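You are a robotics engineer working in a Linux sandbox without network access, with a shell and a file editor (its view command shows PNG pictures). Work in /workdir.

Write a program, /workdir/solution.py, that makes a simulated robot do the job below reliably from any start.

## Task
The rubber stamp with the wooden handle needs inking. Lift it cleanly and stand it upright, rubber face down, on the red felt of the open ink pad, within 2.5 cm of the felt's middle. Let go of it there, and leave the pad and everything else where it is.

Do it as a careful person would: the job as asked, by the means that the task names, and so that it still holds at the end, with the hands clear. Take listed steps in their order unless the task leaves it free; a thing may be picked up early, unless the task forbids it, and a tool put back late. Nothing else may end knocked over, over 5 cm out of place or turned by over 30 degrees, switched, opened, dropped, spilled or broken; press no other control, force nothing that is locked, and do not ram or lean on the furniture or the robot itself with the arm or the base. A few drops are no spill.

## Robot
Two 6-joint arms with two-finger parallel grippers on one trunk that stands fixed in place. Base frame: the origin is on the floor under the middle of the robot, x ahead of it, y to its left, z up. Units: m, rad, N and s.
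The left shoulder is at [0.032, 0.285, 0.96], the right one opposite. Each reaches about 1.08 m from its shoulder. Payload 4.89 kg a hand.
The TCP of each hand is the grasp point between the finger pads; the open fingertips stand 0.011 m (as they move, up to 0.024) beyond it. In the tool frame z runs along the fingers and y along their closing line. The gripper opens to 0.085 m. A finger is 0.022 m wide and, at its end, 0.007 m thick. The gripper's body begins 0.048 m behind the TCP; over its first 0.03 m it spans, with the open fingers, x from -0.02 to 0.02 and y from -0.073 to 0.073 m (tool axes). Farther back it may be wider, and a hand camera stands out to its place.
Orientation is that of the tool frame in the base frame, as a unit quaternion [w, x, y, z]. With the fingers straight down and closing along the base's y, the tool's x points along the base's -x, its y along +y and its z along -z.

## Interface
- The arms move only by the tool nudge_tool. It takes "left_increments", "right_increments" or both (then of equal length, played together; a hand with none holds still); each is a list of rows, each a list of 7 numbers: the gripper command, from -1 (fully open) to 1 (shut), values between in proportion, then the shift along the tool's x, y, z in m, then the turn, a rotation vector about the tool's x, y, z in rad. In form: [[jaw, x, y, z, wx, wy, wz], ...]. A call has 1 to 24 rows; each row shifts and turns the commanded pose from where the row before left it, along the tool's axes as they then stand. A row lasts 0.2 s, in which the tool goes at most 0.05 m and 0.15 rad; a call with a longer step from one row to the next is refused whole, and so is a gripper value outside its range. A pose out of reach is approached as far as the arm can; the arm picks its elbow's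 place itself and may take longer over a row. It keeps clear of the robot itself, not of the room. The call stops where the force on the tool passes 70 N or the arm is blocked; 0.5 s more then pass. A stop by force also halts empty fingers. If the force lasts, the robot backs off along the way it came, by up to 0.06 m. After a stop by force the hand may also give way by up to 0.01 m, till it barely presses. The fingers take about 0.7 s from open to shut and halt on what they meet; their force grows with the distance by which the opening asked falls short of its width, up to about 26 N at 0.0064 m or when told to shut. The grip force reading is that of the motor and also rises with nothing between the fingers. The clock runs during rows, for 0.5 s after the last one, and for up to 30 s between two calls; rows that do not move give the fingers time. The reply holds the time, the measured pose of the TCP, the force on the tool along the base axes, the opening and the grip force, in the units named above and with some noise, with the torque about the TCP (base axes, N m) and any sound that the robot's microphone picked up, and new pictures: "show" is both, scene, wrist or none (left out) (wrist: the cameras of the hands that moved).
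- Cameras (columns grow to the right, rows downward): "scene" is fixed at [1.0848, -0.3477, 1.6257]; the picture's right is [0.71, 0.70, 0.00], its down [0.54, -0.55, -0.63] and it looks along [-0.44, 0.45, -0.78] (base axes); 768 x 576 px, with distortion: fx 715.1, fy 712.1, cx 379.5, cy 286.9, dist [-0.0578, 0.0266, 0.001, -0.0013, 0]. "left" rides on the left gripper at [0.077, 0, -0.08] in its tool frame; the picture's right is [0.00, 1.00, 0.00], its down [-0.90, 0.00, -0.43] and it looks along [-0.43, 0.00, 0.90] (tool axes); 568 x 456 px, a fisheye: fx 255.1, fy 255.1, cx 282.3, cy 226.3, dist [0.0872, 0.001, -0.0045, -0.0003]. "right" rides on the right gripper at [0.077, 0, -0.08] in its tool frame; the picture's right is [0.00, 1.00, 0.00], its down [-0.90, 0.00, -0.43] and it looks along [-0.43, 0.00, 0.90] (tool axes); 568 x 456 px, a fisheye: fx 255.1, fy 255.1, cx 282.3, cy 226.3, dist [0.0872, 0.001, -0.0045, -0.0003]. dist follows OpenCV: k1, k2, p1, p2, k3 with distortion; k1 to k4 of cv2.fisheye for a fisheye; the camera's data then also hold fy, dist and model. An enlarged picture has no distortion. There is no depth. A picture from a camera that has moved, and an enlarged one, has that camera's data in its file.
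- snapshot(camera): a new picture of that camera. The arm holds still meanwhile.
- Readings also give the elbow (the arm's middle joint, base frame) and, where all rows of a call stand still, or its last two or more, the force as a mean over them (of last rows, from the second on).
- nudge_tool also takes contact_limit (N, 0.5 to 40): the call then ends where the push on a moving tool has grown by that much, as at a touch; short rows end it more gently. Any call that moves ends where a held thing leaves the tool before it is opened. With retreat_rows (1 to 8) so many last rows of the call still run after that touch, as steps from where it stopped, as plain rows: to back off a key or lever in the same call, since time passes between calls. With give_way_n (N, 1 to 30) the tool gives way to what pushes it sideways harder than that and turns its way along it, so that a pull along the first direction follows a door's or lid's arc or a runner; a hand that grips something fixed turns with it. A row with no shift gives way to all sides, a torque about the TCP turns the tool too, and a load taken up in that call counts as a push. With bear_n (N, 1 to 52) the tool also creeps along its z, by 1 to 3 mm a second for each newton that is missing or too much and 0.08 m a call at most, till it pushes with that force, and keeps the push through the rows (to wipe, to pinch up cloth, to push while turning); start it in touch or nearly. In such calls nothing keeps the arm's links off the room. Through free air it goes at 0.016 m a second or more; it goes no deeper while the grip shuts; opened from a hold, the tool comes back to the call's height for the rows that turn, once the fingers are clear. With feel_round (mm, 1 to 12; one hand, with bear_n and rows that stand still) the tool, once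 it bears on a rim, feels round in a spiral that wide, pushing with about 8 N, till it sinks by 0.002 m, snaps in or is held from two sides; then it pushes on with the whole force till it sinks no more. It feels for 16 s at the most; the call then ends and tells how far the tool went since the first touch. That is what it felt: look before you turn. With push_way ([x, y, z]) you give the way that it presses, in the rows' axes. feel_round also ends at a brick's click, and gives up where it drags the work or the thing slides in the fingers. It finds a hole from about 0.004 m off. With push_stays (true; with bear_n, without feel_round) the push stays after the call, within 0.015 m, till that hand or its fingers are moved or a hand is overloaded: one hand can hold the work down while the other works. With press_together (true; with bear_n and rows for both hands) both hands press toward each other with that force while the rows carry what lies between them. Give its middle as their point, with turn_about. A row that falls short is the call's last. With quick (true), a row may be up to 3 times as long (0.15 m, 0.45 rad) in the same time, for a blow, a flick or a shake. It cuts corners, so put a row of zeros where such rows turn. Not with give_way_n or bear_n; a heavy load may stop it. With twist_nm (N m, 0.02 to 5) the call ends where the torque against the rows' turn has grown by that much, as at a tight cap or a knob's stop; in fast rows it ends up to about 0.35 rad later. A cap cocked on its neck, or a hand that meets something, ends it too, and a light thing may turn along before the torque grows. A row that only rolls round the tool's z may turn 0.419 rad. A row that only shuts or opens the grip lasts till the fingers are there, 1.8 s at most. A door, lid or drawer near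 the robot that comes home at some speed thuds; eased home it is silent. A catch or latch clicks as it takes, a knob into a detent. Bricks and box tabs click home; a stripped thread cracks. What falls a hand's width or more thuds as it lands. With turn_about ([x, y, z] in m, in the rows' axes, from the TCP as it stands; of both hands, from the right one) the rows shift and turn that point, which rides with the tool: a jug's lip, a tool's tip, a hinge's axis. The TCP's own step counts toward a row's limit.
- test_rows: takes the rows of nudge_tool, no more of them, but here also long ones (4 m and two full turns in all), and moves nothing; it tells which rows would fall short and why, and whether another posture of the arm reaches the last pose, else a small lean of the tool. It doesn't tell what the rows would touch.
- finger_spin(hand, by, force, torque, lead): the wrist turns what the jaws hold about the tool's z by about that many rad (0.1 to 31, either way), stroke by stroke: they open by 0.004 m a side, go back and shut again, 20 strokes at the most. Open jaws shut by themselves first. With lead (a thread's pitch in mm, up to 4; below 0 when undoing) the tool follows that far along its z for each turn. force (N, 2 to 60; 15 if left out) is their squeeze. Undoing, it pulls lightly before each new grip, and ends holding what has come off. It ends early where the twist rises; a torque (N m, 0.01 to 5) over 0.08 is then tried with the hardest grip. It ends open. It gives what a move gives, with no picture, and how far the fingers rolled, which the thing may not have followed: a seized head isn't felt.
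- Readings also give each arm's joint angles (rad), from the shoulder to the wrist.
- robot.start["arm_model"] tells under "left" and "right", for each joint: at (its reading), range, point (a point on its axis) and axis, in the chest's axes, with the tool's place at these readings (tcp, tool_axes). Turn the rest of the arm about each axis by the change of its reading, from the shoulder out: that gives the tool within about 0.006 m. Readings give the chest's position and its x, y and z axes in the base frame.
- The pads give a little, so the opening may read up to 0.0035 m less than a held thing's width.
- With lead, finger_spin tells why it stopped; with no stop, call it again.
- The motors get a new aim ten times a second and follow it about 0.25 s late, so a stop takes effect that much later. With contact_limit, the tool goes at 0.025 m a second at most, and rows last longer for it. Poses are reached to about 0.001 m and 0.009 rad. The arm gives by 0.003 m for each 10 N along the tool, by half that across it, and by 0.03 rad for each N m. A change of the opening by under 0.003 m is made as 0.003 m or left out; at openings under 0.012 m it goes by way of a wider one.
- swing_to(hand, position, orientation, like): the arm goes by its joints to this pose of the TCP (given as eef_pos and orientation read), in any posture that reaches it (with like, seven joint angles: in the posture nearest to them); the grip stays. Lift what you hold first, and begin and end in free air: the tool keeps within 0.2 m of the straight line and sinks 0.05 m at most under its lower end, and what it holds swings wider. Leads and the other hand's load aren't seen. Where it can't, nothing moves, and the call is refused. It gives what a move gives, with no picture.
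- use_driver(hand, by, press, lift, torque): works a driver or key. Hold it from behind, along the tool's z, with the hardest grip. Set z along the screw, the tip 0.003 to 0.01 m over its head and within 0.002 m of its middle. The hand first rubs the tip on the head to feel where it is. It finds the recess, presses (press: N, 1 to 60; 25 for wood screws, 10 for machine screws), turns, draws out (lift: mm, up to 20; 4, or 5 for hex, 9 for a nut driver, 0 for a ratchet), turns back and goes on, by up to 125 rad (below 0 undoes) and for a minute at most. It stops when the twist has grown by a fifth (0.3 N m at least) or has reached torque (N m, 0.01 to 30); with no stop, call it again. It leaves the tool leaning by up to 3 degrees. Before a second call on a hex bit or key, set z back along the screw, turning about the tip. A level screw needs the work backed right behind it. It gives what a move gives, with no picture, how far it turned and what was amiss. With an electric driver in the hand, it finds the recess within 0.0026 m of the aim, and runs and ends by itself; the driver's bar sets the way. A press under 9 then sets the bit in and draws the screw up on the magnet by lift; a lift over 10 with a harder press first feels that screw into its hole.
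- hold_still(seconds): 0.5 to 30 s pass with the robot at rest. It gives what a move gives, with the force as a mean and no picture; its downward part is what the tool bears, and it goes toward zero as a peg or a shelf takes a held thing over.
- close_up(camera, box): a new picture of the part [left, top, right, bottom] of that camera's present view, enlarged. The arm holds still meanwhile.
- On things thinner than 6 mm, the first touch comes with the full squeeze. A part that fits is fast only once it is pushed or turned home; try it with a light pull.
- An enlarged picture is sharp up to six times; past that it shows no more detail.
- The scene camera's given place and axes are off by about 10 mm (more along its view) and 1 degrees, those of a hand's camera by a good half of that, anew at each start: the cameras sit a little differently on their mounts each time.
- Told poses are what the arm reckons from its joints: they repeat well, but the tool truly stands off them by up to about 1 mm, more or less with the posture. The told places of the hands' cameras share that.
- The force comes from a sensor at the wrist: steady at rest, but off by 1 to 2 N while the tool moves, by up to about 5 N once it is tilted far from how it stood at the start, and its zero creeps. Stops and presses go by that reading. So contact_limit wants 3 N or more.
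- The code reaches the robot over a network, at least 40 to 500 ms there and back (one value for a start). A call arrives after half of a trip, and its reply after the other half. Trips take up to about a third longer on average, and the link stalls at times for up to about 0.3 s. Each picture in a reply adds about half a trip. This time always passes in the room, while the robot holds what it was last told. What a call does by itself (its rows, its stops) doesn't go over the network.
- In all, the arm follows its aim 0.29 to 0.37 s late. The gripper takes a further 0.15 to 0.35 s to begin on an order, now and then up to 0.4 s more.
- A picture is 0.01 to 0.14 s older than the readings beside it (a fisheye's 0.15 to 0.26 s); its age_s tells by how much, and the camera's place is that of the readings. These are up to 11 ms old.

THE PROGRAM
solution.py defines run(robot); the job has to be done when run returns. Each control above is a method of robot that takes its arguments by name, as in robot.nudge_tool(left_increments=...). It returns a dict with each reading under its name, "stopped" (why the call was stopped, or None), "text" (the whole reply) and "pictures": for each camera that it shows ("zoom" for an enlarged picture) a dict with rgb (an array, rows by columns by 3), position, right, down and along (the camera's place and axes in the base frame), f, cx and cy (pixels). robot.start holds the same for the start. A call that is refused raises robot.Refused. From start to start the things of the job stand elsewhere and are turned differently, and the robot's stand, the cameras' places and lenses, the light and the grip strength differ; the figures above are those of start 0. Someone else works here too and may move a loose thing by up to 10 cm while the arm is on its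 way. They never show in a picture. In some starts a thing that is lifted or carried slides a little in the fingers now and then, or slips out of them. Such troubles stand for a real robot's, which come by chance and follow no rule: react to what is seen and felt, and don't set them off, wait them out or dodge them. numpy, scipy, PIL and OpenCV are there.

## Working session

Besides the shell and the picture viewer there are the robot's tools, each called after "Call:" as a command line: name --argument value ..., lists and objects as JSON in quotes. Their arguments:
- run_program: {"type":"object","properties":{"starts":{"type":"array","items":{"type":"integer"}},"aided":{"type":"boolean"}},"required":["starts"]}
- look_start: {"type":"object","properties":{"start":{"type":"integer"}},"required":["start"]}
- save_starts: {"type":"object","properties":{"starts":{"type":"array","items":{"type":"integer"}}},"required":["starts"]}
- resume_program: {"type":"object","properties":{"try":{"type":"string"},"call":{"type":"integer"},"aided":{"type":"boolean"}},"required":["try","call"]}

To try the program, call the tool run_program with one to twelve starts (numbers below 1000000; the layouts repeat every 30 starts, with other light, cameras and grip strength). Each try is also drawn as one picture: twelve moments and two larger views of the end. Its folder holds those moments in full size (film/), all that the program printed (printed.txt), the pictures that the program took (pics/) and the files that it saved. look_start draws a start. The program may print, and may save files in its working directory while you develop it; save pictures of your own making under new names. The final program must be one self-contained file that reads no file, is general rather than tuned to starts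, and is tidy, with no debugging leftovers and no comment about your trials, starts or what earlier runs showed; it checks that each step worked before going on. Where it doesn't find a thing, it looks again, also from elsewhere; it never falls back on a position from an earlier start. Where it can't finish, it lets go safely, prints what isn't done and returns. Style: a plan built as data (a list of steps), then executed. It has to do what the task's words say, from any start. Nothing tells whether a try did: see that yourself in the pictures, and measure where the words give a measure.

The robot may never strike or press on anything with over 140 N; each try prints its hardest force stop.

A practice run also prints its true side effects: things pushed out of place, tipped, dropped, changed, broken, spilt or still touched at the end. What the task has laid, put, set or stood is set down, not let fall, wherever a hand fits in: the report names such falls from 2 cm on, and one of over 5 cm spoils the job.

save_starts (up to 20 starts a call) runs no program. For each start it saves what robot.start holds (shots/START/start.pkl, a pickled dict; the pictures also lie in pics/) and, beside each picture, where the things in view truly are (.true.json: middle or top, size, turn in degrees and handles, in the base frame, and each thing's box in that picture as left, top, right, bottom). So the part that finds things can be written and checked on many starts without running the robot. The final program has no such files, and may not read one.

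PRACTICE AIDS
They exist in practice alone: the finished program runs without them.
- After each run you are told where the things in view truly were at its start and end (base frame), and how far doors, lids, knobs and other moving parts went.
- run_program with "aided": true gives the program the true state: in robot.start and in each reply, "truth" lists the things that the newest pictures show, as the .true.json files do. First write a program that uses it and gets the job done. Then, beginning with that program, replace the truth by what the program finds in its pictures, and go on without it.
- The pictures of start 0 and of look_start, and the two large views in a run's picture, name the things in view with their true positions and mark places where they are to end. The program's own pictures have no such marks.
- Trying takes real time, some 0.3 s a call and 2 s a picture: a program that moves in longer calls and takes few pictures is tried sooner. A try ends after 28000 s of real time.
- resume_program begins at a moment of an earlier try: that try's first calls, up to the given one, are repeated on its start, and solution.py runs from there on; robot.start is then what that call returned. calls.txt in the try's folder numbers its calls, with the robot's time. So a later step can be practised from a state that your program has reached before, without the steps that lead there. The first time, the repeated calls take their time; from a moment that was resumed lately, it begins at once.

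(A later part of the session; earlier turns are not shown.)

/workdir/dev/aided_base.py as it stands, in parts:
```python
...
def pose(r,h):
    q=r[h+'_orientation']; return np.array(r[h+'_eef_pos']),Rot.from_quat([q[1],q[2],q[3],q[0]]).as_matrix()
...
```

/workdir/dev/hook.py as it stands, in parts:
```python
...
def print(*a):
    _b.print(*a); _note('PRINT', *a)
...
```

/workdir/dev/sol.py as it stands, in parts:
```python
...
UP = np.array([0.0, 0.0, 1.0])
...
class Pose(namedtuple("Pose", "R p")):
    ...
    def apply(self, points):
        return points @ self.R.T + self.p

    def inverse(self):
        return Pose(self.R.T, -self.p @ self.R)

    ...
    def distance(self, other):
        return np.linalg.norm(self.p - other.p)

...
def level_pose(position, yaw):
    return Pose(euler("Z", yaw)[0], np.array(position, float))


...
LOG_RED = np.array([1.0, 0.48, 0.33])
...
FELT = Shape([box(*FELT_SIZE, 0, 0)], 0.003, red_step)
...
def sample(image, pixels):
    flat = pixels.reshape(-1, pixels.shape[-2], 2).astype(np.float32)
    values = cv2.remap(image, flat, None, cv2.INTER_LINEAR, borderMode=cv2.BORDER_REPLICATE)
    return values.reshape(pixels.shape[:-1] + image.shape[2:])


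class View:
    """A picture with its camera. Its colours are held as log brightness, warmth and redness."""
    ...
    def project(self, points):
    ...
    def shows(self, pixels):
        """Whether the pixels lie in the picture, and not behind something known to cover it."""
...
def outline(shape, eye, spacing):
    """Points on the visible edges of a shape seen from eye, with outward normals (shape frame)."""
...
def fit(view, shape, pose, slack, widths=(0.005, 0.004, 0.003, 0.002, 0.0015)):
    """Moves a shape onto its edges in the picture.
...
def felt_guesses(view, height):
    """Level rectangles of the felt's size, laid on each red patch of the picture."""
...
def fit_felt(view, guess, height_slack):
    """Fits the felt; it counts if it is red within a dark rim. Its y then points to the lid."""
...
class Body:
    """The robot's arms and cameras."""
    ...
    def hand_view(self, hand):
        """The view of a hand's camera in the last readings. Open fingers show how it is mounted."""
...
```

Call:
run_program --starts '[0,1,2,3,4,5,6,7]' --aided true

```text
start 0: the program ran to its end; ended at 139 s after 54 calls; force stops 0; side effects: none; picture: runs/010_start0/film.png
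truly, at the start (base frame, m): rubber stamp middle [1.006, -0.03, 0.919], turned 0.0 degrees; ink pad top [0.854, 0.091, 0.864], turned 27.0 degrees; ink pad middle [0.838, 0.123, 0.858], turned 27.0 degrees
truly, at the end (base frame, m): rubber stamp middle [0.854, 0.092, 0.903], turned 40.0 degrees; ink pad top [0.854, 0.091, 0.864], turned 27.0 degrees; ink pad middle [0.838, 0.123, 0.858], turned 27.0 degrees; half-lap joint sample middle [1.006, -0.03, 0.865], turned 90.0 degrees
truly, parts that move: strapping machine switch switch turns from 0 (shut) to 90 (open) degrees: -0 at the start, -0 to -0 on the way, -0 at the end
Setback in carry the stamp: injected drop.
Done: the stamp stands on the middle of the felt.

start 1: the program ran to its end; ended at 158 s after 57 calls; force stops 0; side effects: none; picture: runs/010_start1/film.png
truly, at the start (base frame, m): rubber stamp middle [0.92, 0.06, 0.919], turned 0.0 degrees; ink pad top [0.879, 0.276, 0.864], turned 87.0 degrees; ink pad middle [0.843, 0.278, 0.858], turned 87.0 degrees
truly, at the end (base frame, m): rubber stamp middle [0.879, 0.278, 0.903], turned 93.0 degrees; ink pad top [0.879, 0.277, 0.864], turned 87.0 degrees; ink pad middle [0.843, 0.279, 0.858], turned 87.0 degrees; thickness gauge lever middle [1.029, 0.398, 1.226], turned to -0.0 degrees (shut 0.0, open 70.0); thickness gauge probe middle [1.06, 0.45, 1.123], slid to -0.0 (shut 0.0, open 0.07); half-lap joint sample middle [0.92, 0.06, 0.865], turned 90.0 degrees
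truly, parts that move: thickness gauge probe slides from 0 (shut) to 70 (open) mm: -0 at the start, -0 to -0 on the way, -0 at the end; thickness gauge lever turns from 0 (shut) to 70 (open) degrees: -0 at the start, -0 to -0 on the way, -0 at the end; thickness gauge switch switch turns from 0 (shut) to 90 (open) degrees: -0 at the start, -0 to -0 on the way, -0 at the end
Setback in carry the stamp: injected drop.
Done: the stamp stands on the middle of the felt.

start 2: the program ran to its end; ended at 157 s after 57 calls; force stops 0; side effects: none; picture: runs/010_start2/film.png
truly, at the start (base frame, m): rubber stamp middle [0.787, -0.08, 0.919], turned 0.0 degrees; ink pad top [0.871, 0.264, 0.864], turned -162.0 degrees; half-lap joint sample middle [0.787, -0.08, 0.865], turned 90.0 degrees
truly, at the end (base frame, m): rubber stamp middle [0.87, 0.263, 0.903], turned 18.0 degrees; ink pad top [0.871, 0.264, 0.864], turned -162.0 degrees; ink pad middle [0.882, 0.229, 0.858], turned -162.0 degrees; thickness gauge lever middle [1.029, 0.398, 1.226], turned to -0.0 degrees (shut 0.0, open 70.0); thickness gauge probe middle [1.06, 0.45, 1.123], slid to -0.0 (shut 0.0, open 0.07); half-lap joint sample middle [0.787, -0.08, 0.865], turned 90.0 degrees
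truly, parts that move: thickness gauge probe slides from 0 (shut) to 70 (open) mm: -0 at the start, -0 to -0 on the way, -0 at the end; thickness gauge lever turns from 0 (shut) to 70 (open) degrees: -0 at the start, -0 to -0 on the way, -0 at the end; strapping machine switch switch turns from 0 (shut) to 90 (open) degrees: -0 at the start, -0 to -0 on the way, -0 at the end; thickness gauge switch switch turns from 0 (shut) to 90 (open) degrees: -0 at the start, -0 to -0 on the way, -0 at the end
Setback in carry the stamp: injected drop.
Done: the stamp stands on the middle of the felt.

start 3: the program ran to its end; ended at 370 s after 114 calls; force stops 0; side effects: stamp tipped; picture: runs/010_start3/film.png
truly, at the start (base frame, m): rubber stamp middle [0.92, -0.043, 0.919], turned 0.0 degrees; ink pad top [1.08, 0.223, 0.864], turned 126.0 degrees
truly, at the end (base frame, m): rubber stamp middle [0.883, 0.03, 0.866], turned 168.0 degrees; ink pad top [1.08, 0.223, 0.864], turned 126.0 degrees; half-lap joint sample middle [0.92, -0.043, 0.865], turned 90.0 degrees; ink pad middle [1.051, 0.202, 0.858], turned 126.0 degrees; inspection card middle [1.25, -0.05, 0.851], turned 0.0 degrees
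truly, parts that move: thickness gauge probe slides from 0 (shut) to 70 (open) mm: -0 at the start, -0 to -0 on the way, -0 at the end; thickness gauge lever turns from 0 (shut) to 70 (open) degrees: -0 at the start, -0 to -0 on the way, -0 at the end
Setback in carry the stamp: injected drop.
Setback in no hand can take the stamp where it lies.
Setback in no hand can take the stamp where it lies.
Setback in no hand can take the stamp where it lies.
Setback in no hand can take the stamp where it lies.
Setback in no hand can take the stamp where it lies.
Setback in no hand can take the stamp where it lies.
Setback in no hand can take the stamp where it lies.
Setback in no hand can take the stamp where it lies.
Not done: the stamp was not seen standing on the middle of the felt.

start 4: the program ran to its end; ended at 806 s after 397 calls; force stops 0; side effects: none; picture: runs/010_start4/film.png
truly, at the start (base frame, m): rubber stamp middle [0.833, -0.13, 0.919], turned 0.0 degrees; ink pad top [1.001, -0.11, 0.864], turned -29.0 degrees; strapping machine switch switch middle [0.749, -0.52, 0.72], turned to -0.0 degrees (shut 0.0, open 90.0); half-lap joint sample middle [0.833, -0.13, 0.865], turned 90.0 degrees
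truly, at the end (base frame, m): rubber stamp middle [0.9, 0.03, 0.889], turned -20.0 degrees; ink pad top [1.002, -0.109, 0.864], turned -29.0 degrees; half-lap joint sample middle [0.833, -0.13, 0.865], turned 90.0 degrees; ink pad middle [1.02, -0.078, 0.858], turned -29.0 degrees; thickness gauge lever middle [1.029, 0.348, 1.226], turned to -0.0 degrees (shut 0.0, open 70.0); thickness gauge probe middle [1.06, 0.4, 1.123], slid to -0.0 (shut 0.0, open 0.07); inspection card middle [1.25, -0.1, 0.851], turned 0.0 degrees
truly, parts that move: strapping machine switch switch turns from 0 (shut) to 90 (open) degrees: -0 at the start, -0 to -0 on the way, -0 at the end; thickness gauge lever turns from 0 (shut) to 70 (open) degrees: -0 at the start, -0 to -0 on the way, -0 at the end; thickness gauge probe slides from 0 (shut) to 70 (open) mm: -0 at the start, -0 to -0 on the way, -0 at the end
Setback in carry the stamp: injected drop.
Setback in carry the stamp: the stamp could not be brought over its place.
Setback in carry the stamp: the stamp could not be brought over its place.
Setback in carry the stamp: the stamp could not be brought over its place.
Setback in carry the stamp: the stamp could not be brought over its place.
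Setback in carry the stamp: the stamp could not be brought over its place.
Setback in carry the stamp: the stamp could not be brought over its place.
Setback in carry the stamp: the stamp could not be brought over its place.
Setback in carry the stamp: the stamp could not be brought over its place.
Not done: the stamp was not seen standing on the middle of the felt.

start 5: the program ran to its end; ended at 118 s after 51 calls; force stops 0; side effects: none; picture: runs/010_start5/film.png
truly, at the start (base frame, m): rubber stamp middle [0.867, -0.03, 0.919], turned 0.0 degrees; ink pad top [0.918, 0.218, 0.864], turned -81.0 degrees; half-lap joint sample middle [0.867, -0.03, 0.865], turned 90.0 degrees
truly, at the end (base frame, m): rubber stamp middle [0.918, 0.219, 0.903], turned 99.0 degrees; ink pad top [0.918, 0.218, 0.864], turned -80.0 degrees; ink pad middle [0.954, 0.224, 0.858], turned -80.0 degrees; half-lap joint sample middle [0.867, -0.03, 0.865], turned 90.0 degrees; thickness gauge lever middle [1.079, 0.448, 1.226], turned to -0.0 degrees (shut 0.0, open 70.0); thickness gauge probe middle [1.11, 0.5, 1.123], slid to -0.0 (shut 0.0, open 0.07)
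truly, parts that move: thickness gauge lever turns from 0 (shut) to 70 (open) degrees: -0 at the start, -0 to -0 on the way, -0 at the end; thickness gauge probe slides from 0 (shut) to 70 (open) mm: -0 at the start, -0 to -0 on the way, -0 at the end
Setback in carry the stamp: injected drop.
Done: the stamp stands on the middle of the felt.

start 6: the program ran to its end; ended at 187 s after 66 calls; force stops 0; side effects: none; picture: runs/010_start6/film.png
truly, at the start (base frame, m): rubber stamp middle [1.042, -0.13, 0.919], turned 0.0 degrees; ink pad top [0.951, 0.03, 0.864], turned 42.0 degrees
truly, at the end (base frame, m): rubber stamp middle [0.951, 0.03, 0.903], turned -138.0 degrees; ink pad top [0.951, 0.03, 0.864], turned 42.0 degrees; ink pad middle [0.927, 0.057, 0.858], turned 42.0 degrees; half-lap joint sample middle [1.042, -0.13, 0.865], turned 90.0 degrees; thickness gauge lever middle [1.029, 0.348, 1.226], turned to -0.0 degrees (shut 0.0, open 70.0); inspection card middle [1.25, -0.1, 0.851], turned 0.0 degrees; thickness gauge probe middle [1.06, 0.4, 1.123], slid to -0.0 (shut 0.0, open 0.07)
truly, parts that move: thickness gauge lever turns from 0 (shut) to 70 (open) degrees: -0 at the start, -0 to -0 on the way, -0 at the end; thickness gauge probe slides from 0 (shut) to 70 (open) mm: -0 at the start, -0 to -0 on the way, -0 at the end; strapping machine switch switch turns from 0 (shut) to 90 (open) degrees: -0 at the start, -0 to -0 on the way, -0 at the end
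Setback in carry the stamp: injected drop.
Setback in look at the stamp: the stamp is not where it was seen.
Done: the stamp stands on the middle of the felt.

start 7: the program ran to its end; ended at 179 s after 71 calls; force stops 0; side effects: none; picture: runs/010_start7/film.png
truly, at the start (base frame, m): rubber stamp middle [0.941, -0.08, 0.919], turned 0.0 degrees; ink pad top [0.922, 0.195, 0.864], turned -34.0 degrees
truly, at the end (base frame, m): rubber stamp middle [0.922, 0.195, 0.903], turned -34.0 degrees; ink pad top [0.922, 0.195, 0.864], turned -34.0 degrees; ink pad middle [0.942, 0.225, 0.858], turned -34.0 degrees; thickness gauge lever middle [0.979, 0.398, 1.226], turned to -0.0 degrees (shut 0.0, open 70.0); thickness gauge probe middle [1.01, 0.45, 1.123], slid to -0.0 (shut 0.0, open 0.07); half-lap joint sample middle [0.941, -0.08, 0.865], turned 90.0 degrees
truly, parts that move: thickness gauge lever turns from 0 (shut) to 70 (open) degrees: -0 at the start, -0 to -0 on the way, -0 at the end; thickness gauge probe slides from 0 (shut) to 70 (open) mm: -0 at the start, -0 to -0 on the way, -0 at the end
Setback in carry the stamp: injected drop.
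Setback in look at the stamp: the stamp is not where it was seen.
Done: the stamp stands on the middle of the felt.
```

```bash
cd /workdir; cat > dev/lg.sh <<'EOF'
# compact log: lg.sh RUN START [from] [lines]
awk '/truth/{k=$4$5$6$7$8; if(k==last) next; last=k} {print}' /workdir/runs/$1_start$2/log.txt | sed -n "/${3:-FAULT}/,\$p" | cut -c1-170 | head -${4:-60}
EOF
sh dev/lg.sh 010 3 FAULT 30; echo; sh dev/lg.sh 010 4 FAULT 75
```

```text
   FAULT drop at 21 tilt 29.806478980817147
      call 23 truth [0.878, 0.008, 0.866] 168.0 89
carry the stamp | call 24 t=68 cpu 0.1 | left [0.972 0.046 0.96 ] az28 t49 _ w0.0000 | stamp [ 0.92  -0.043  0.983] y1 t0
PRINT Setback in carry the stamp: injected drop.
look over the bench | call 26 t=73 cpu 0.0 | left [0.926 0.02  1.026] az28 t49 _ w0.0851 | stamp [0.973 0.045 0.962] y-12 t30
      find_felt [1.078 0.223 0.863] y126 t0 0.96/1.00
look at the felt | call 28 t=78 cpu 0.3 | left [0.976 0.222 1.03 ] az0 t46 _ w0.0851 | stamp [0.973 0.045 0.962] y-12 t30
      best_fit [0.878 0.01  0.878] y-44 t88 0.50
      best_fit [0.878 0.008 0.862] y-11 t92 0.72
      best_fit [0.878 0.009 0.865] y-11 t89 0.80
look at the stamp | call 34 t=95 cpu 6.3 | left [0.876 0.008 1.001] az1 t24 _ w0.0851 | stamp [0.878 0.009 0.865] y-11 t89
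      choose_transfer None
PRINT Setback in no hand can take the stamp where it lies.
      find_felt [1.067 0.222 0.871] y126 t0 0.96/1.00
      find_felt [1.069 0.217 0.87 ] y126 t0 0.93/1.00
      find_felt [1.088 0.249 0.86 ] y126 t0 0.86/1.00
      best_fit [0.877 0.007 0.863] y-12 t91 0.76
      best_fit [0.667 0.331 0.935] y-91 t73 0.56
      best_fit [0.887 0.036 0.858] y-13 t91 0.73
look over the bench | call 40 t=120 cpu 6.7 | left [0.681 0.2   1.28 ] az-9 t20 _ w0.0851 | stamp [0.877 0.007 0.863] y-12 t91
      find_felt [1.078 0.223 0.864] y126 t0 0.96/1.00
look at the felt | call 42 t=125 cpu 0.3 | left [0.966 0.221 1.037] az-0 t46 _ w0.0851 | stamp [0.877 0.007 0.863] y-12 t91
      best_fit [0.878 0.009 0.865] y-12 t89 0.83
look at the stamp | call 44 t=130 cpu 2.2 | left [0.876 0.007 1.003] az-10 t24 _ w0.0851 | stamp [0.878 0.009 0.865] y-12 t89
      choose_transfer None
PRINT Setback in no hand can take the stamp where it lies.
      find_felt [1.055 0.223 0.869] y125 t0 0.91/1.00
      find_felt [1.068 0.215 0.865] y126 t0 0.93/1.00
      find_felt [1.088 0.249 0.86 ] y126 t0 0.89/1.00
      best_fit [0.884 0.004 0.859] y-13 t89 0.78

   FAULT drop at 57 tilt 18.69987524969412
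      call 25 truth [1.001, -0.106, 0.925] -26.0 0
      call 26 truth [1.017, -0.105, 0.925] -31.0 0
carry the stamp | call 26 t=68 cpu 0.0 | right [ 0.987 -0.11   0.951] az15 t48 _ w0.0000 | stamp [ 0.833 -0.129  0.982] y-180 t0
PRINT Setback in carry the stamp: injected drop.
look over the bench | call 28 t=74 cpu 0.0 | right [ 0.938 -0.124  1.018] az15 t48 _ w0.0851 | stamp [ 0.987 -0.11   0.953] y153 t19
      find_felt None
      find_felt [ 1.    -0.108  0.863] y-29 t0 0.77/1.00
look at the felt | call 32 t=80 cpu 0.6 | right [ 0.911 -0.058  1.029] az-30 t46 _ w0.0851 | stamp [ 0.987 -0.11   0.953] y153 t19
      best_fit [ 1.02  -0.103  0.918] y149 t3 0.67
      best_fit [ 1.025 -0.107  0.915] y149 t3 0.71
look at the stamp | call 36 t=89 cpu 3.9 | right [ 0.925 -0.068  1.084] az-20 t46 _ w0.0851 | stamp [ 1.025 -0.107  0.915] y149 t0
      choose_transfer 0.5 right final=True rest [ 1.    -0.108  0.924] y151 t0 tool [ 1.    -0.108  0.923] az12 t45 _
make room for the hand | call 36 t=89 cpu 0.0 | right [ 0.925 -0.068  1.084] az-20 t46 _ w0.0851 | stamp [ 1.025 -0.107  0.915] y149 t0
      best_fit [ 1.021 -0.103  0.922] y150 t2 0.63
come near the stamp | call 39 t=96 cpu 0.1 | right [ 0.956 -0.12   0.984] az10 t45 _ w0.0564 | stamp [ 1.021 -0.103  0.922] y150 t0
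      best_fit [ 1.018 -0.104  0.924] y150 t1 0.65
close in on the knob | call 41 t=100 cpu 0.1 | right [ 0.989 -0.11   0.953] az11 t45 _ w0.0564 | stamp [ 1.018 -0.104  0.924] y150 t0
      best_fit [ 1.018 -0.104  0.924] y149 t1 0.67
put the fingers beside the knob | call 43 t=104 cpu 0.1 | right [ 1.018 -0.105  0.923] az11 t45 _ w0.0564 | stamp [ 1.018 -0.104  0.924] y149 t0
      call 44 truth [1.017, -0.106, 0.925] -32.0 0
grip the knob | call 44 t=107 cpu 0.0 | right [ 1.018 -0.105  0.923] az11 t45 _ w0.0308 | stamp [ 1.018 -0.104  0.924] y149 t0
      call 45 truth [1.018, -0.105, 0.967] -32.0 0
      find_held [-0.001  0.    -0.001] pitch 45.9 0.71
lift the stamp | call 46 t=110 cpu 0.3 | right [ 1.019 -0.104  0.965] az11 t45 _ w0.0308 | stamp [ 1.018 -0.105  0.967] y149 t0
      choose_transfer 0.3 right final=True rest [ 1.    -0.108  0.924] y151 t0 tool [ 1.    -0.108  0.923] az14 t46 _
      call 47 truth [0.999, -0.109, 0.947] -29.0 1
      find_held [-0.     0.    -0.002] pitch 45.8 0.70
      find_felt None
      call 49 truth [0.94, -0.123, 0.967] -29.0 1
      call 50 truth [0.94, -0.123, 0.966] -29.0 1
      find_held [-0.     0.    -0.002] pitch 45.5 0.72
      find_felt [ 1.001 -0.109  0.863] y151 t0 0.89/0.63
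      choose_transfer 0.3 right final=True rest [ 1.001 -0.109  0.924] y151 t0 tool [ 1.002 -0.109  0.923] az13 t46 _
      call 51 truth [1.001, -0.11, 0.947] -30.0 1
      call 52 truth [1.001, -0.11, 0.948] -30.0 1
      find_held [-0.     0.    -0.002] pitch 45.8 0.70
      find_felt None
      call 53 truth [0.943, -0.124, 0.968] -30.0 1
      find_held [-0.     0.    -0.002] pitch 45.6 0.72
      find_felt [ 1.001 -0.109  0.862] y151 t0 0.89/0.64
      choose_transfer 0.3 right final=True rest [ 1.001 -0.109  0.924] y151 t0 tool [ 1.002 -0.109  0.923] az13 t46 _
      call 55 truth [1.0, -0.109, 0.947] -30.0 0
      call 56 truth [1.0, -0.11, 0.947] -30.0 0
      find_held [-0.     0.    -0.002] pitch 45.7 0.70
      find_felt None
      call 57 truth [0.942, -0.123, 0.967] -30.0 0
      find_held [-0.     0.    -0.002] pitch 45.5 0.72
      find_felt [ 1.001 -0.109  0.862] y150 t0 0.87/0.64
      choose_transfer 0.3 right final=True rest [ 1.001 -0.109  0.924] y150 t0 tool [ 1.002 -0.109  0.923] az13 t45 _
      call 59 truth [1.001, -0.11, 0.947] -30.0 0
      find_held [-0.     0.    -0.002] pitch 45.7 0.70
      find_felt None
      call 61 truth [0.943, -0.124, 0.967] -30.0 0
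      find_held [-0.     0.    -0.002] pitch 45.6 0.71
      find_felt [ 1.001 -0.11   0.863] y150 t0 0.87/0.64
      choose_transfer 0.3 right final=True rest [ 1.001 -0.11   0.924] y150 t0 tool [ 1.002 -0.109  0.923] az13 t46 _
      call 63 truth [1.001, -0.11, 0.947] -30.0 1
      find_held [-0.     0.    -0.002] pitch 45.8 0.70
      find_felt None
      call 65 truth [0.943, -0.124, 0.967] -30.0 1
      find_held [-0.     0.    -0.002] pitch 45.6 0.72
      find_felt [ 1.001 -0.109  0.863] y151 t0 0.89/0.64
      choose_transfer 0.3 right final=True rest [ 1.001 -0.109  0.924] y151 t0 tool [ 1.002 -0.109  0.923] az13 t46 _
      call 67 truth [1.001, -0.11, 0.947] -30.0 1
      find_held [-0.     0.    -0.002] pitch 45.8 0.70
      find_felt None
      call 69 truth [0.943, -0.124, 0.968] -30.0 0
      call 70 truth [0.943, -0.124, 0.967] -30.0 0
      find_held [-0.     0.    -0.002] pitch 45.5 0.72
      find_felt [ 1.001 -0.109  0.863] y150 t0 0.89/0.64
carry the stamp | call 70 t=152 cpu 5.4 | right [ 0.944 -0.123  0.965] az13 t45 _ w0.0308 | stamp [ 0.943 -0.123  0.967] y150 t1
PRINT Setback in carry the stamp: the stamp could not be brought over its place.
      call 71 truth [0.899, 0.099, 0.947] -20.0 0
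      find_held [-0.     0.    -0.001] pitch 45.6 0.71
```

View /workdir/runs/010_start3/film.png

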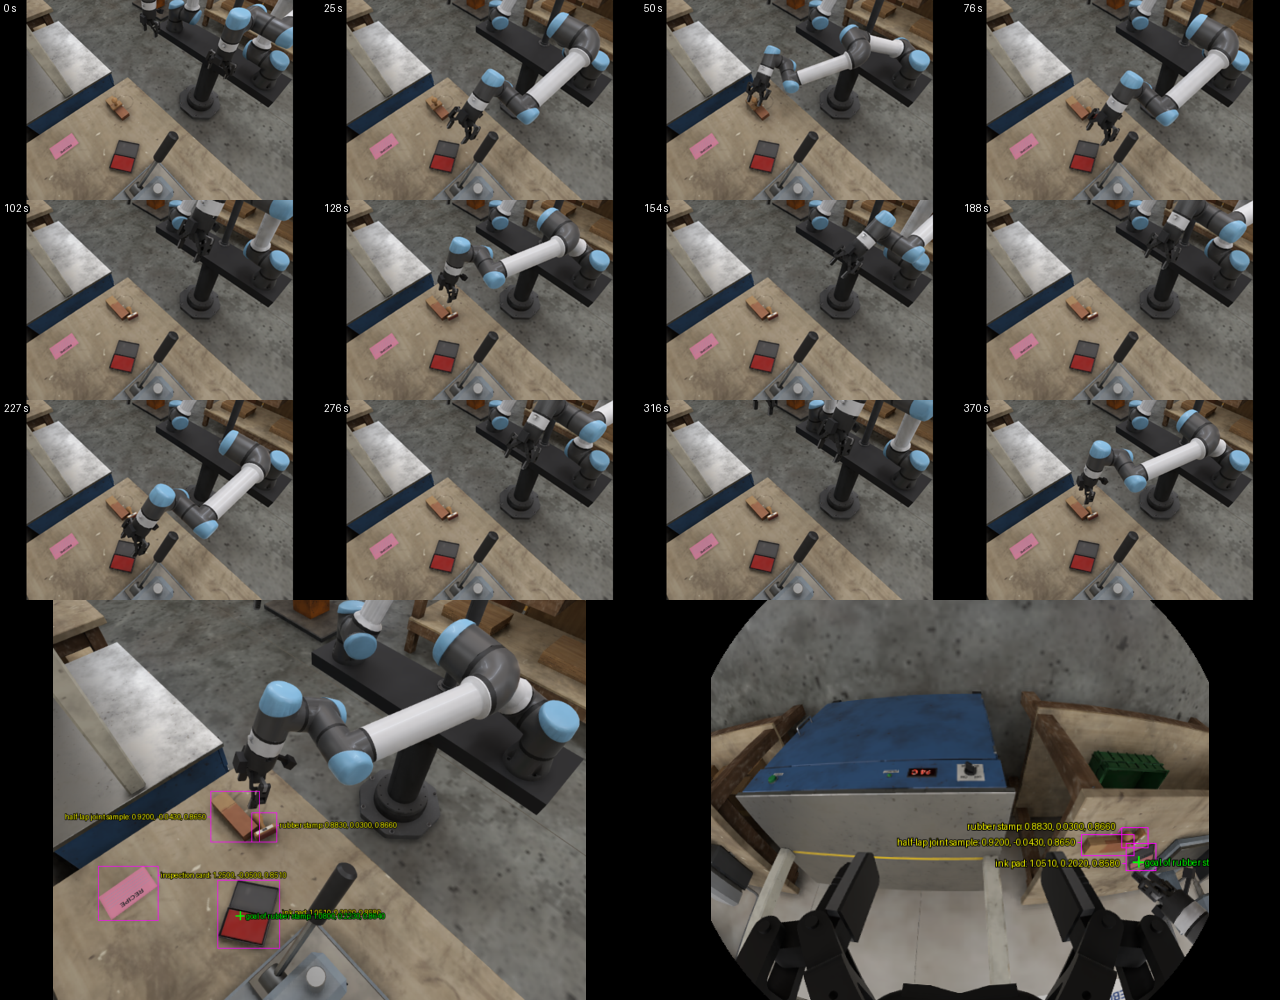

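```bash
cd /workdir/dev; cat data.py; cat mont.py; python3 - <<'EOF'
import pickle,numpy as np
from PIL import Image
L=pickle.load(open('/workdir/runs/010_start4/log.pkl','rb'))
print([(i,t) for i,(t,r) in enumerate(L[:24])])
EOF
```

```text
from ba import *
import glob, functools
def things(r):
    T={}
    for t in r.get('truth',[]): T['felt' if 'top' in t else t['name']]=t
    return T
def pictures(pat):
    """yields (run, tag, cam, view, reply, truth)"""
    for d in sorted(glob.glob('/workdir/runs/'+pat)):
        try: log=pickle.load(open(d+'/log.pkl','rb'))
        except FileNotFoundError: continue
        mounts={}; T={}
        for tag,r in log:
            T={**T,**things(r)}
            for c,pic in r['pictures'].items():
                v=View(pic)
                if c!='scene':
                    tool=toolpose(r,c)
                    if tag in('start','survey','view','park') :
                        f=find_mount(View(pic,tool.inverse()@v.camera))
                        if c not in mounts or f.support>mounts[c].support: mounts[c]=f
                    v.camera=tool@mounts[c].pose
                yield d.split('/')[-1],tag,c,v,r,T
import sys,cv2,numpy as np
out,cols,w=sys.argv[1],int(sys.argv[2]),int(sys.argv[3]); ims=[]
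h=int(w*0.8)
for f in sys.argv[4:]:
    im=cv2.imread(f); s=min(w/im.shape[1],h/im.shape[0]); im=cv2.resize(im,None,fx=s,fy=s,interpolation=cv2.INTER_AREA if s<1 else cv2.INTER_CUBIC)
    c=np.zeros((h,w,3),np.uint8); c[:im.shape[0],:im.shape[1]]=im[:h,:w]; cv2.putText(c,f.split('/')[-1][:-4],(5,18),0,.55,(0,255,255),1); ims.append(c)
while len(ims)%cols: ims.append(ims[0]*0)
cv2.imwrite(out,np.vstack([np.hstack(ims[i:i+cols]) for i in range(0,len(ims),cols)]))
[(0, 'start'), (1, 'look over the bench'), (2, 'look over the bench'), (3, 'look over the bench'), (4, 'look at the felt'), (5, 'look at the stamp'), (6, 'look at the stamp'), (7, 'come near the stamp'), (8, 'close in on the knob'), (9, 'put the fingers beside the knob'), (10, 'lift the stamp'), (11, 'look at the felt'), (12, 'look at the felt'), (13, 'look at the stamp'), (14, 'look at the stamp'), (15, 'come near the stamp'), (16, 'close in on the knob'), (17, 'put the fingers beside the knob'), (18, 'lift the stamp'), (19, 'carry the stamp'), (20, 'carry the stamp'), (21, 'carry the stamp'), (22, 'carry the stamp'), (23, 'carry the stamp')]
```

```bash
cd /workdir/dev; cat > replay.py <<'EOF'
import pickle,sys
from sol import *
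class R:
    class Refused(Exception): pass
def views(run,start):
    """(index, tag, name, view, reply) for all pictures of a try, with the mounts found as the program does"""
    L=pickle.load(open(f'/workdir/runs/{run}_start{start}/log.pkl','rb'))
    r=R(); r.start=L[0][1]; body=Body(r)
    for i,(tag,rep) in enumerate(L):
        for name,pic in rep['pictures'].items():
            if name=='scene': v=View(pic)
            else: body.readings=rep; v=body.hand_view(name)
            yield i,tag,name,v,rep
def draw(im,v,shape,pose,col=(0,255,0),s=1):
    pts,_,_=outline(shape,pose.inverse().apply(v.camera.p),0.002)
    for x,y in v.project(pose.apply(pts)): cv2.circle(im,(int(round(s*x+s/2-.5)),int(round(s*y+s/2-.5))),1,col,-1)
EOF
cat > t3.py <<'EOF'
from replay import *
felt=level_pose([1.001,-0.11,0.864],-29); ims=[]
for i,tag,name,v,rep in views('010',4):
    if i in (11,12,19,20):
        print(i,tag,len(felt_guesses(v,0.864)),fit(v,FELT,felt,[0.02,0.02,0.003,0,0,10]),fit_felt(v,felt,0.003).support)
        im=np.ascontiguousarray(rep['pictures'][name]['rgb'][...,::-1]).copy(); draw(im,v,FELT,felt); ims.append(im)
    if i>20: break
cv2.imwrite('a.png',np.vstack([np.hstack(ims[:2]),np.hstack(ims[2:])]))
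EOF
export OMP_NUM_THREADS=1 OPENBLAS_NUM_THREADS=1; python3 t3.py | grep -v '^ '
```

```text
11 look at the felt 18 Fit(pose=Pose(R=array([[ 8.72256602e-01,  4.89048485e-01,  1.57153931e-13],
12 look at the felt 13 Fit(pose=Pose(R=array([[ 8.75625968e-01,  4.82989818e-01,  9.67822971e-13],
19 carry the stamp 21 Fit(pose=Pose(R=array([[ 8.74707769e-01,  4.84650718e-01,  1.74829860e-12],
20 carry the stamp 8 Fit(pose=Pose(R=array([[ 8.70732565e-01,  4.91756851e-01,  9.85881313e-13],
```

View /workdir/dev/a.png

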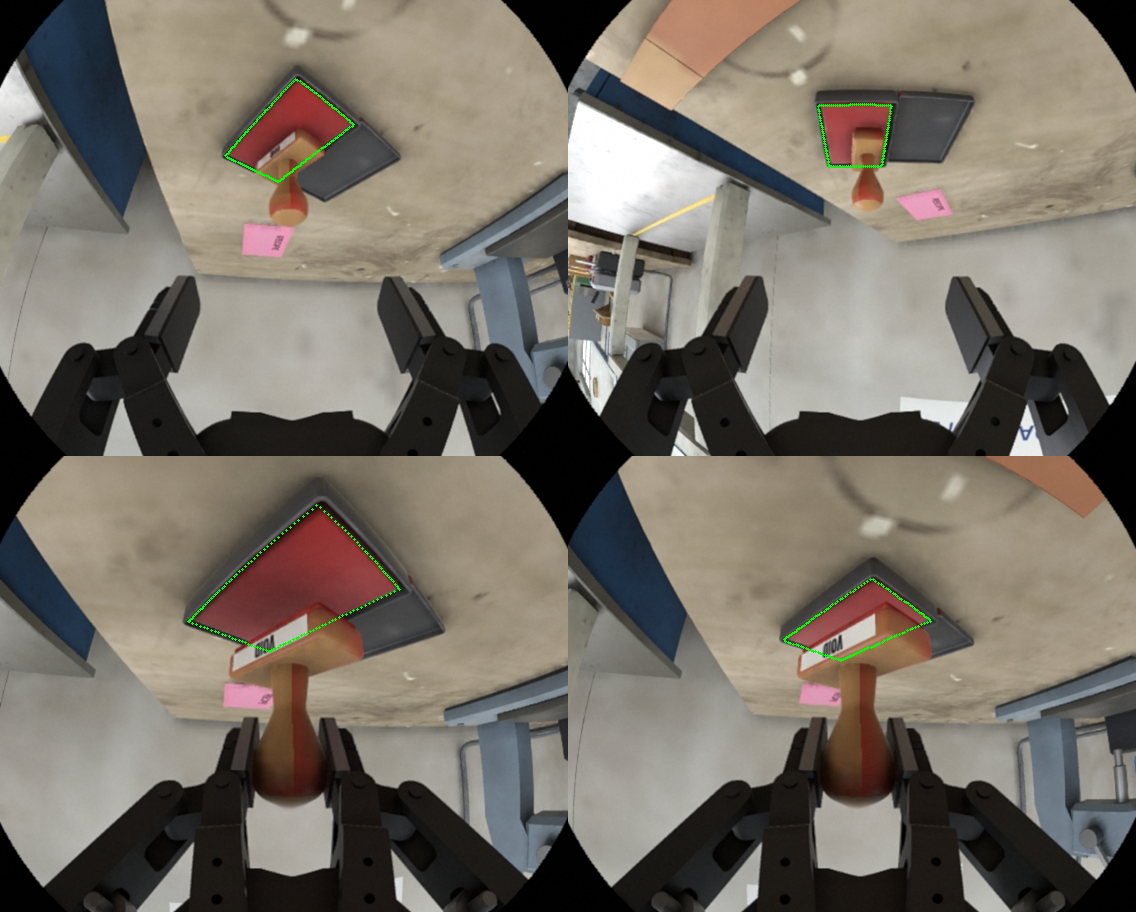

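```bash
cd /workdir/dev; cat > t3.py <<'EOF'
from replay import *
import glob,re
np.set_printoptions(precision=2,suppress=True)
def stats(view,guess):
    pose, support, seen = fit(view, FELT, guess, [0.02, 0.02, 0.003, 0, 0, 10])
    def colours(points):
        pixels = view.project(pose.apply(points))
        return sample(view.colours, pixels)[view.shows(pixels)]
    points, normals, _ = outline(FELT, UP, FELT.spacing)
    inside=colours(0.7*points)
    colour = inside[np.argsort(inside[:, 2])[len(inside) // 3:]].mean(0)
    rims=np.array([(colour-sample(view.colours,view.project(pose.apply(points+d*normals))))@LOG_RED for d in (0.001,0.002,0.003,0.004)])
    return support,seen,colour,np.median(rims,1),np.median(rims.max(0))
for run,st,felt,idx in [('010',4,level_pose([1.001,-0.11,0.864],-29),(4,11,12,19,20)),('009',87,level_pose([0.744,0.336,0.864],-113),range(4,20))]:
  for i,tag,name,v,rep in views(run,st):
    if i in idx and ('felt' in tag or 'carry' in tag): print(i,tag,*[np.round(x,2) for x in stats(v,felt)])
    if i>max(idx): break
EOF
export OMP_NUM_THREADS=1 OPENBLAS_NUM_THREADS=1; python3 t3.py
```

```text
4 look at the felt 0.94 1.0 [4.54 0.87 0.46] [0.81 0.8  0.75 0.72] 0.89
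11 look at the felt 0.71 1.0 [4.44 0.87 0.47] [0.67 0.48 0.46 0.58] 0.68
12 look at the felt 0.77 1.0 [4.63 0.73 0.4 ] [1.04 0.87 0.64 0.37] 1.05
19 carry the stamp 0.7 1.0 [4.43 0.72 0.4 ] [0.67 0.38 0.41 0.49] 0.69
20 carry the stamp 0.59 1.0 [4.62 0.67 0.28] [0.44 0.48 0.57 0.63] 0.64
4 look at the felt 0.83 1.0 [4.38 1.13 0.53] [1.05 1.17 0.91 0.9 ] 1.18
10 carry the stamp 0.64 1.0 [4.23 1.02 0.41] [1.01 0.73 0.54 0.7 ] 1.07
11 look at the felt 0.74 1.0 [4.28 1.07 0.46] [0.92 1.01 0.45 0.65] 1.06
12 look at the felt 0.84 1.0 [4.2  1.   0.44] [0.81 0.9  0.62 0.63] 0.9
```

```bash
cd /workdir/dev; ls ../runs | tr '\n' ' '; cat > t4.py <<'EOF'
from replay import *
import glob,re,sys
np.set_printoptions(precision=2,suppress=True)
def stats(view,guess,hs):
    pose, support, seen = fit(view, FELT, guess, [0.02, 0.02, hs, 0, 0, 10])
    if support<0.4: return
    def colours(points):
        pixels = view.project(pose.apply(points))
        return sample(view.colours, pixels)[view.shows(pixels)]
    points, normals, _ = outline(FELT, UP, FELT.spacing)
    inside=colours(0.7*points); shown=view.shows(view.project(pose.apply(points+0.003*normals)))
    if min(len(inside),shown.sum())<0.3*len(points): return
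    colour = inside[np.argsort(inside[:, 2])[len(inside) // 3:]].mean(0)
    rims=np.array([(colour-sample(view.colours,view.project(pose.apply(points+d*normals))))[shown]@LOG_RED for d in (0.001,0.002,0.003,0.004)])
    return pose,support,seen,colour,np.median(rims[2]),np.median(rims.max(0))
out=[]
for d in sorted(glob.glob('/workdir/runs/0'+sys.argv[1]+'_*')):
    run,st=re.findall(r'(\d+)_start(\d+)',d)[0]
    try: txt=open(d+'/log.txt').read()
    except FileNotFoundError: continue
    m=re.findall(r'find_felt \[([^\]]*)\].*\nlook at the felt',txt)
    if not m: continue
    true=np.array(m[0].split(),float)
    for i,tag,name,v,rep in views(run,st):
        if i>30: break
        if i==0: continue
        far=i<4
        seenp=[]
        for g in felt_guesses(v,None if far else true[2]):
            if any(g.distance(q)<0.01 for q in seenp): continue
            seenp.append(g)
            s=stats(v,g,0.02)
            if s: out.append((run,st,i,name,np.linalg.norm(s[0].p-true),)+s[1:])
pickle.dump(out,open(f'felts{sys.argv[1][:2]}.pkl','wb'))
EOF
export OMP_NUM_THREADS=1 OPENBLAS_NUM_THREADS=1; time (python3 t4.py '0[78]' & python3 t4.py '10' ; python3 t4.py '09'; wait); ls felts*
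```

```text
003_start25 004_start30 004_start31 004_start32 004_start33 004_start34 004_start35 004_start36 004_start37 004_start38 004_start39 004_start40 004_start41 005_start42 005_start43 005_start44 005_start45 005_start46 005_start47 005_start48 005_start49 005_start50 005_start51 006_start0 006_start11 006_start12 006_start15 006_start2 006_start20 006_start21 006_start24 006_start28 006_start3 006_start7 006_start9 007_start1 007_start12 008_start34 008_start35 008_start38 008_start52 008_start53 008_start54 008_start55 008_start56 008_start57 008_start58 008_start59 008_start60 009_start63 009_start65 009_start77 009_start79 009_start82 009_start87 010_start0 010_start1 010_start2 010_start3 010_start4 010_start5 010_start6 010_start7 felts09.pkl
felts0[.pkl
felts10.pkl
real	0m31.996s
user	0m50.143s
sys	0m3.556s
```

```bash
cd /workdir/dev; python3 - <<'EOF'
import pickle,glob,numpy as np
np.set_printoptions(precision=2,suppress=True)
A=sum([pickle.load(open(f,'rb')) for f in ['felts09.pkl','felts0[.pkl','felts10.pkl']],[])
T=[a for a in A if a[4]<(0.06 if a[2]<4 else 0.012)]; F=[a for a in A if a[4]>0.07]
print(len(A),len(T),len(F))
for n,X in (('true',T),('false',F)):
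    X=[a for a in X if a[5]>0.45 and a[7][2]>max(0.12,0.3*a[7][1])]
    print(n,len(X)); 
    for k in (8,9): print(np.percentile([a[k] for a in X],[0,0.5,2,10,50,90,98,100]))
    X.sort(key=lambda a:a[9]*(1 if n=='true' else -1)); seen=set()
    for a in X:
        if a[:3] in seen: continue
        seen.add(a[:3]); print(*[np.round(x,2) if not isinstance(x,str) else x for x in a])
        if len(seen)>9: break
EOF
```

```text
1690 444 896
true 443
[0.35 0.37 0.41 0.49 0.72 0.89 0.96 1.05]
[0.47 0.53 0.58 0.65 0.87 1.14 1.29 1.42]
007 12 2 right 0.02 0.64 1.0 [4.62 0.59 0.29] 0.43 0.47
008 55 1 left 0.06 0.51 1.0 [4.54 0.87 0.47] 0.5 0.5
010 6 14 left 0.01 0.87 1.0 [4.42 0.97 0.48] 0.51 0.53
010 3 20 right 0.01 0.93 1.0 [4.88 0.43 0.21] 0.52 0.54
010 3 15 right 0.01 0.92 1.0 [4.49 0.7  0.35] 0.51 0.56
010 3 1 left 0.02 0.93 1.0 [4.83 0.6  0.33] 0.5 0.57
010 7 2 right 0.01 0.53 1.0 [4.59 0.66 0.33] 0.56 0.57
009 63 1 left 0.02 0.93 1.0 [4.66 0.51 0.34] 0.51 0.58
010 3 2 right 0.01 0.91 1.0 [4.74 0.55 0.28] 0.56 0.59
009 77 2 right 0.02 0.94 1.0 [4.86 0.51 0.33] 0.59 0.59
false 667
[-0.07  0.    0.04  0.1   0.18  0.33  0.77  1.16]
[-0.05  0.04  0.08  0.11  0.19  0.35  0.85  1.19]
008 54 2 right 0.53 0.47 0.42 [4.32 1.41 0.53] 1.16 1.19
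009 79 2 right 0.33 0.45 0.5 [4.42 1.13 0.46] 1.14 1.17
008 59 2 right 0.73 0.66 0.36 [4.13 1.25 0.48] 0.96 0.99
010 4 3 scene 0.29 0.46 1.0 [4.7  0.53 0.27] 0.25 0.98
009 77 2 right 0.55 0.45 0.61 [4.27 1.21 0.49] 0.96 0.97
008 58 2 right 0.38 0.71 0.32 [4.04 1.24 0.49] 0.92 0.95
010 5 2 right 0.28 0.46 0.62 [4.12 1.13 0.5 ] 0.9 0.95
008 57 2 right 0.27 0.8 0.51 [4.61 0.44 0.3 ] 0.84 0.92
008 38 2 right 0.41 0.56 0.41 [3.98 1.37 0.54] 0.88 0.91
009 87 2 right 0.27 0.81 0.49 [4.81 0.7  0.33] 0.79 0.86
```

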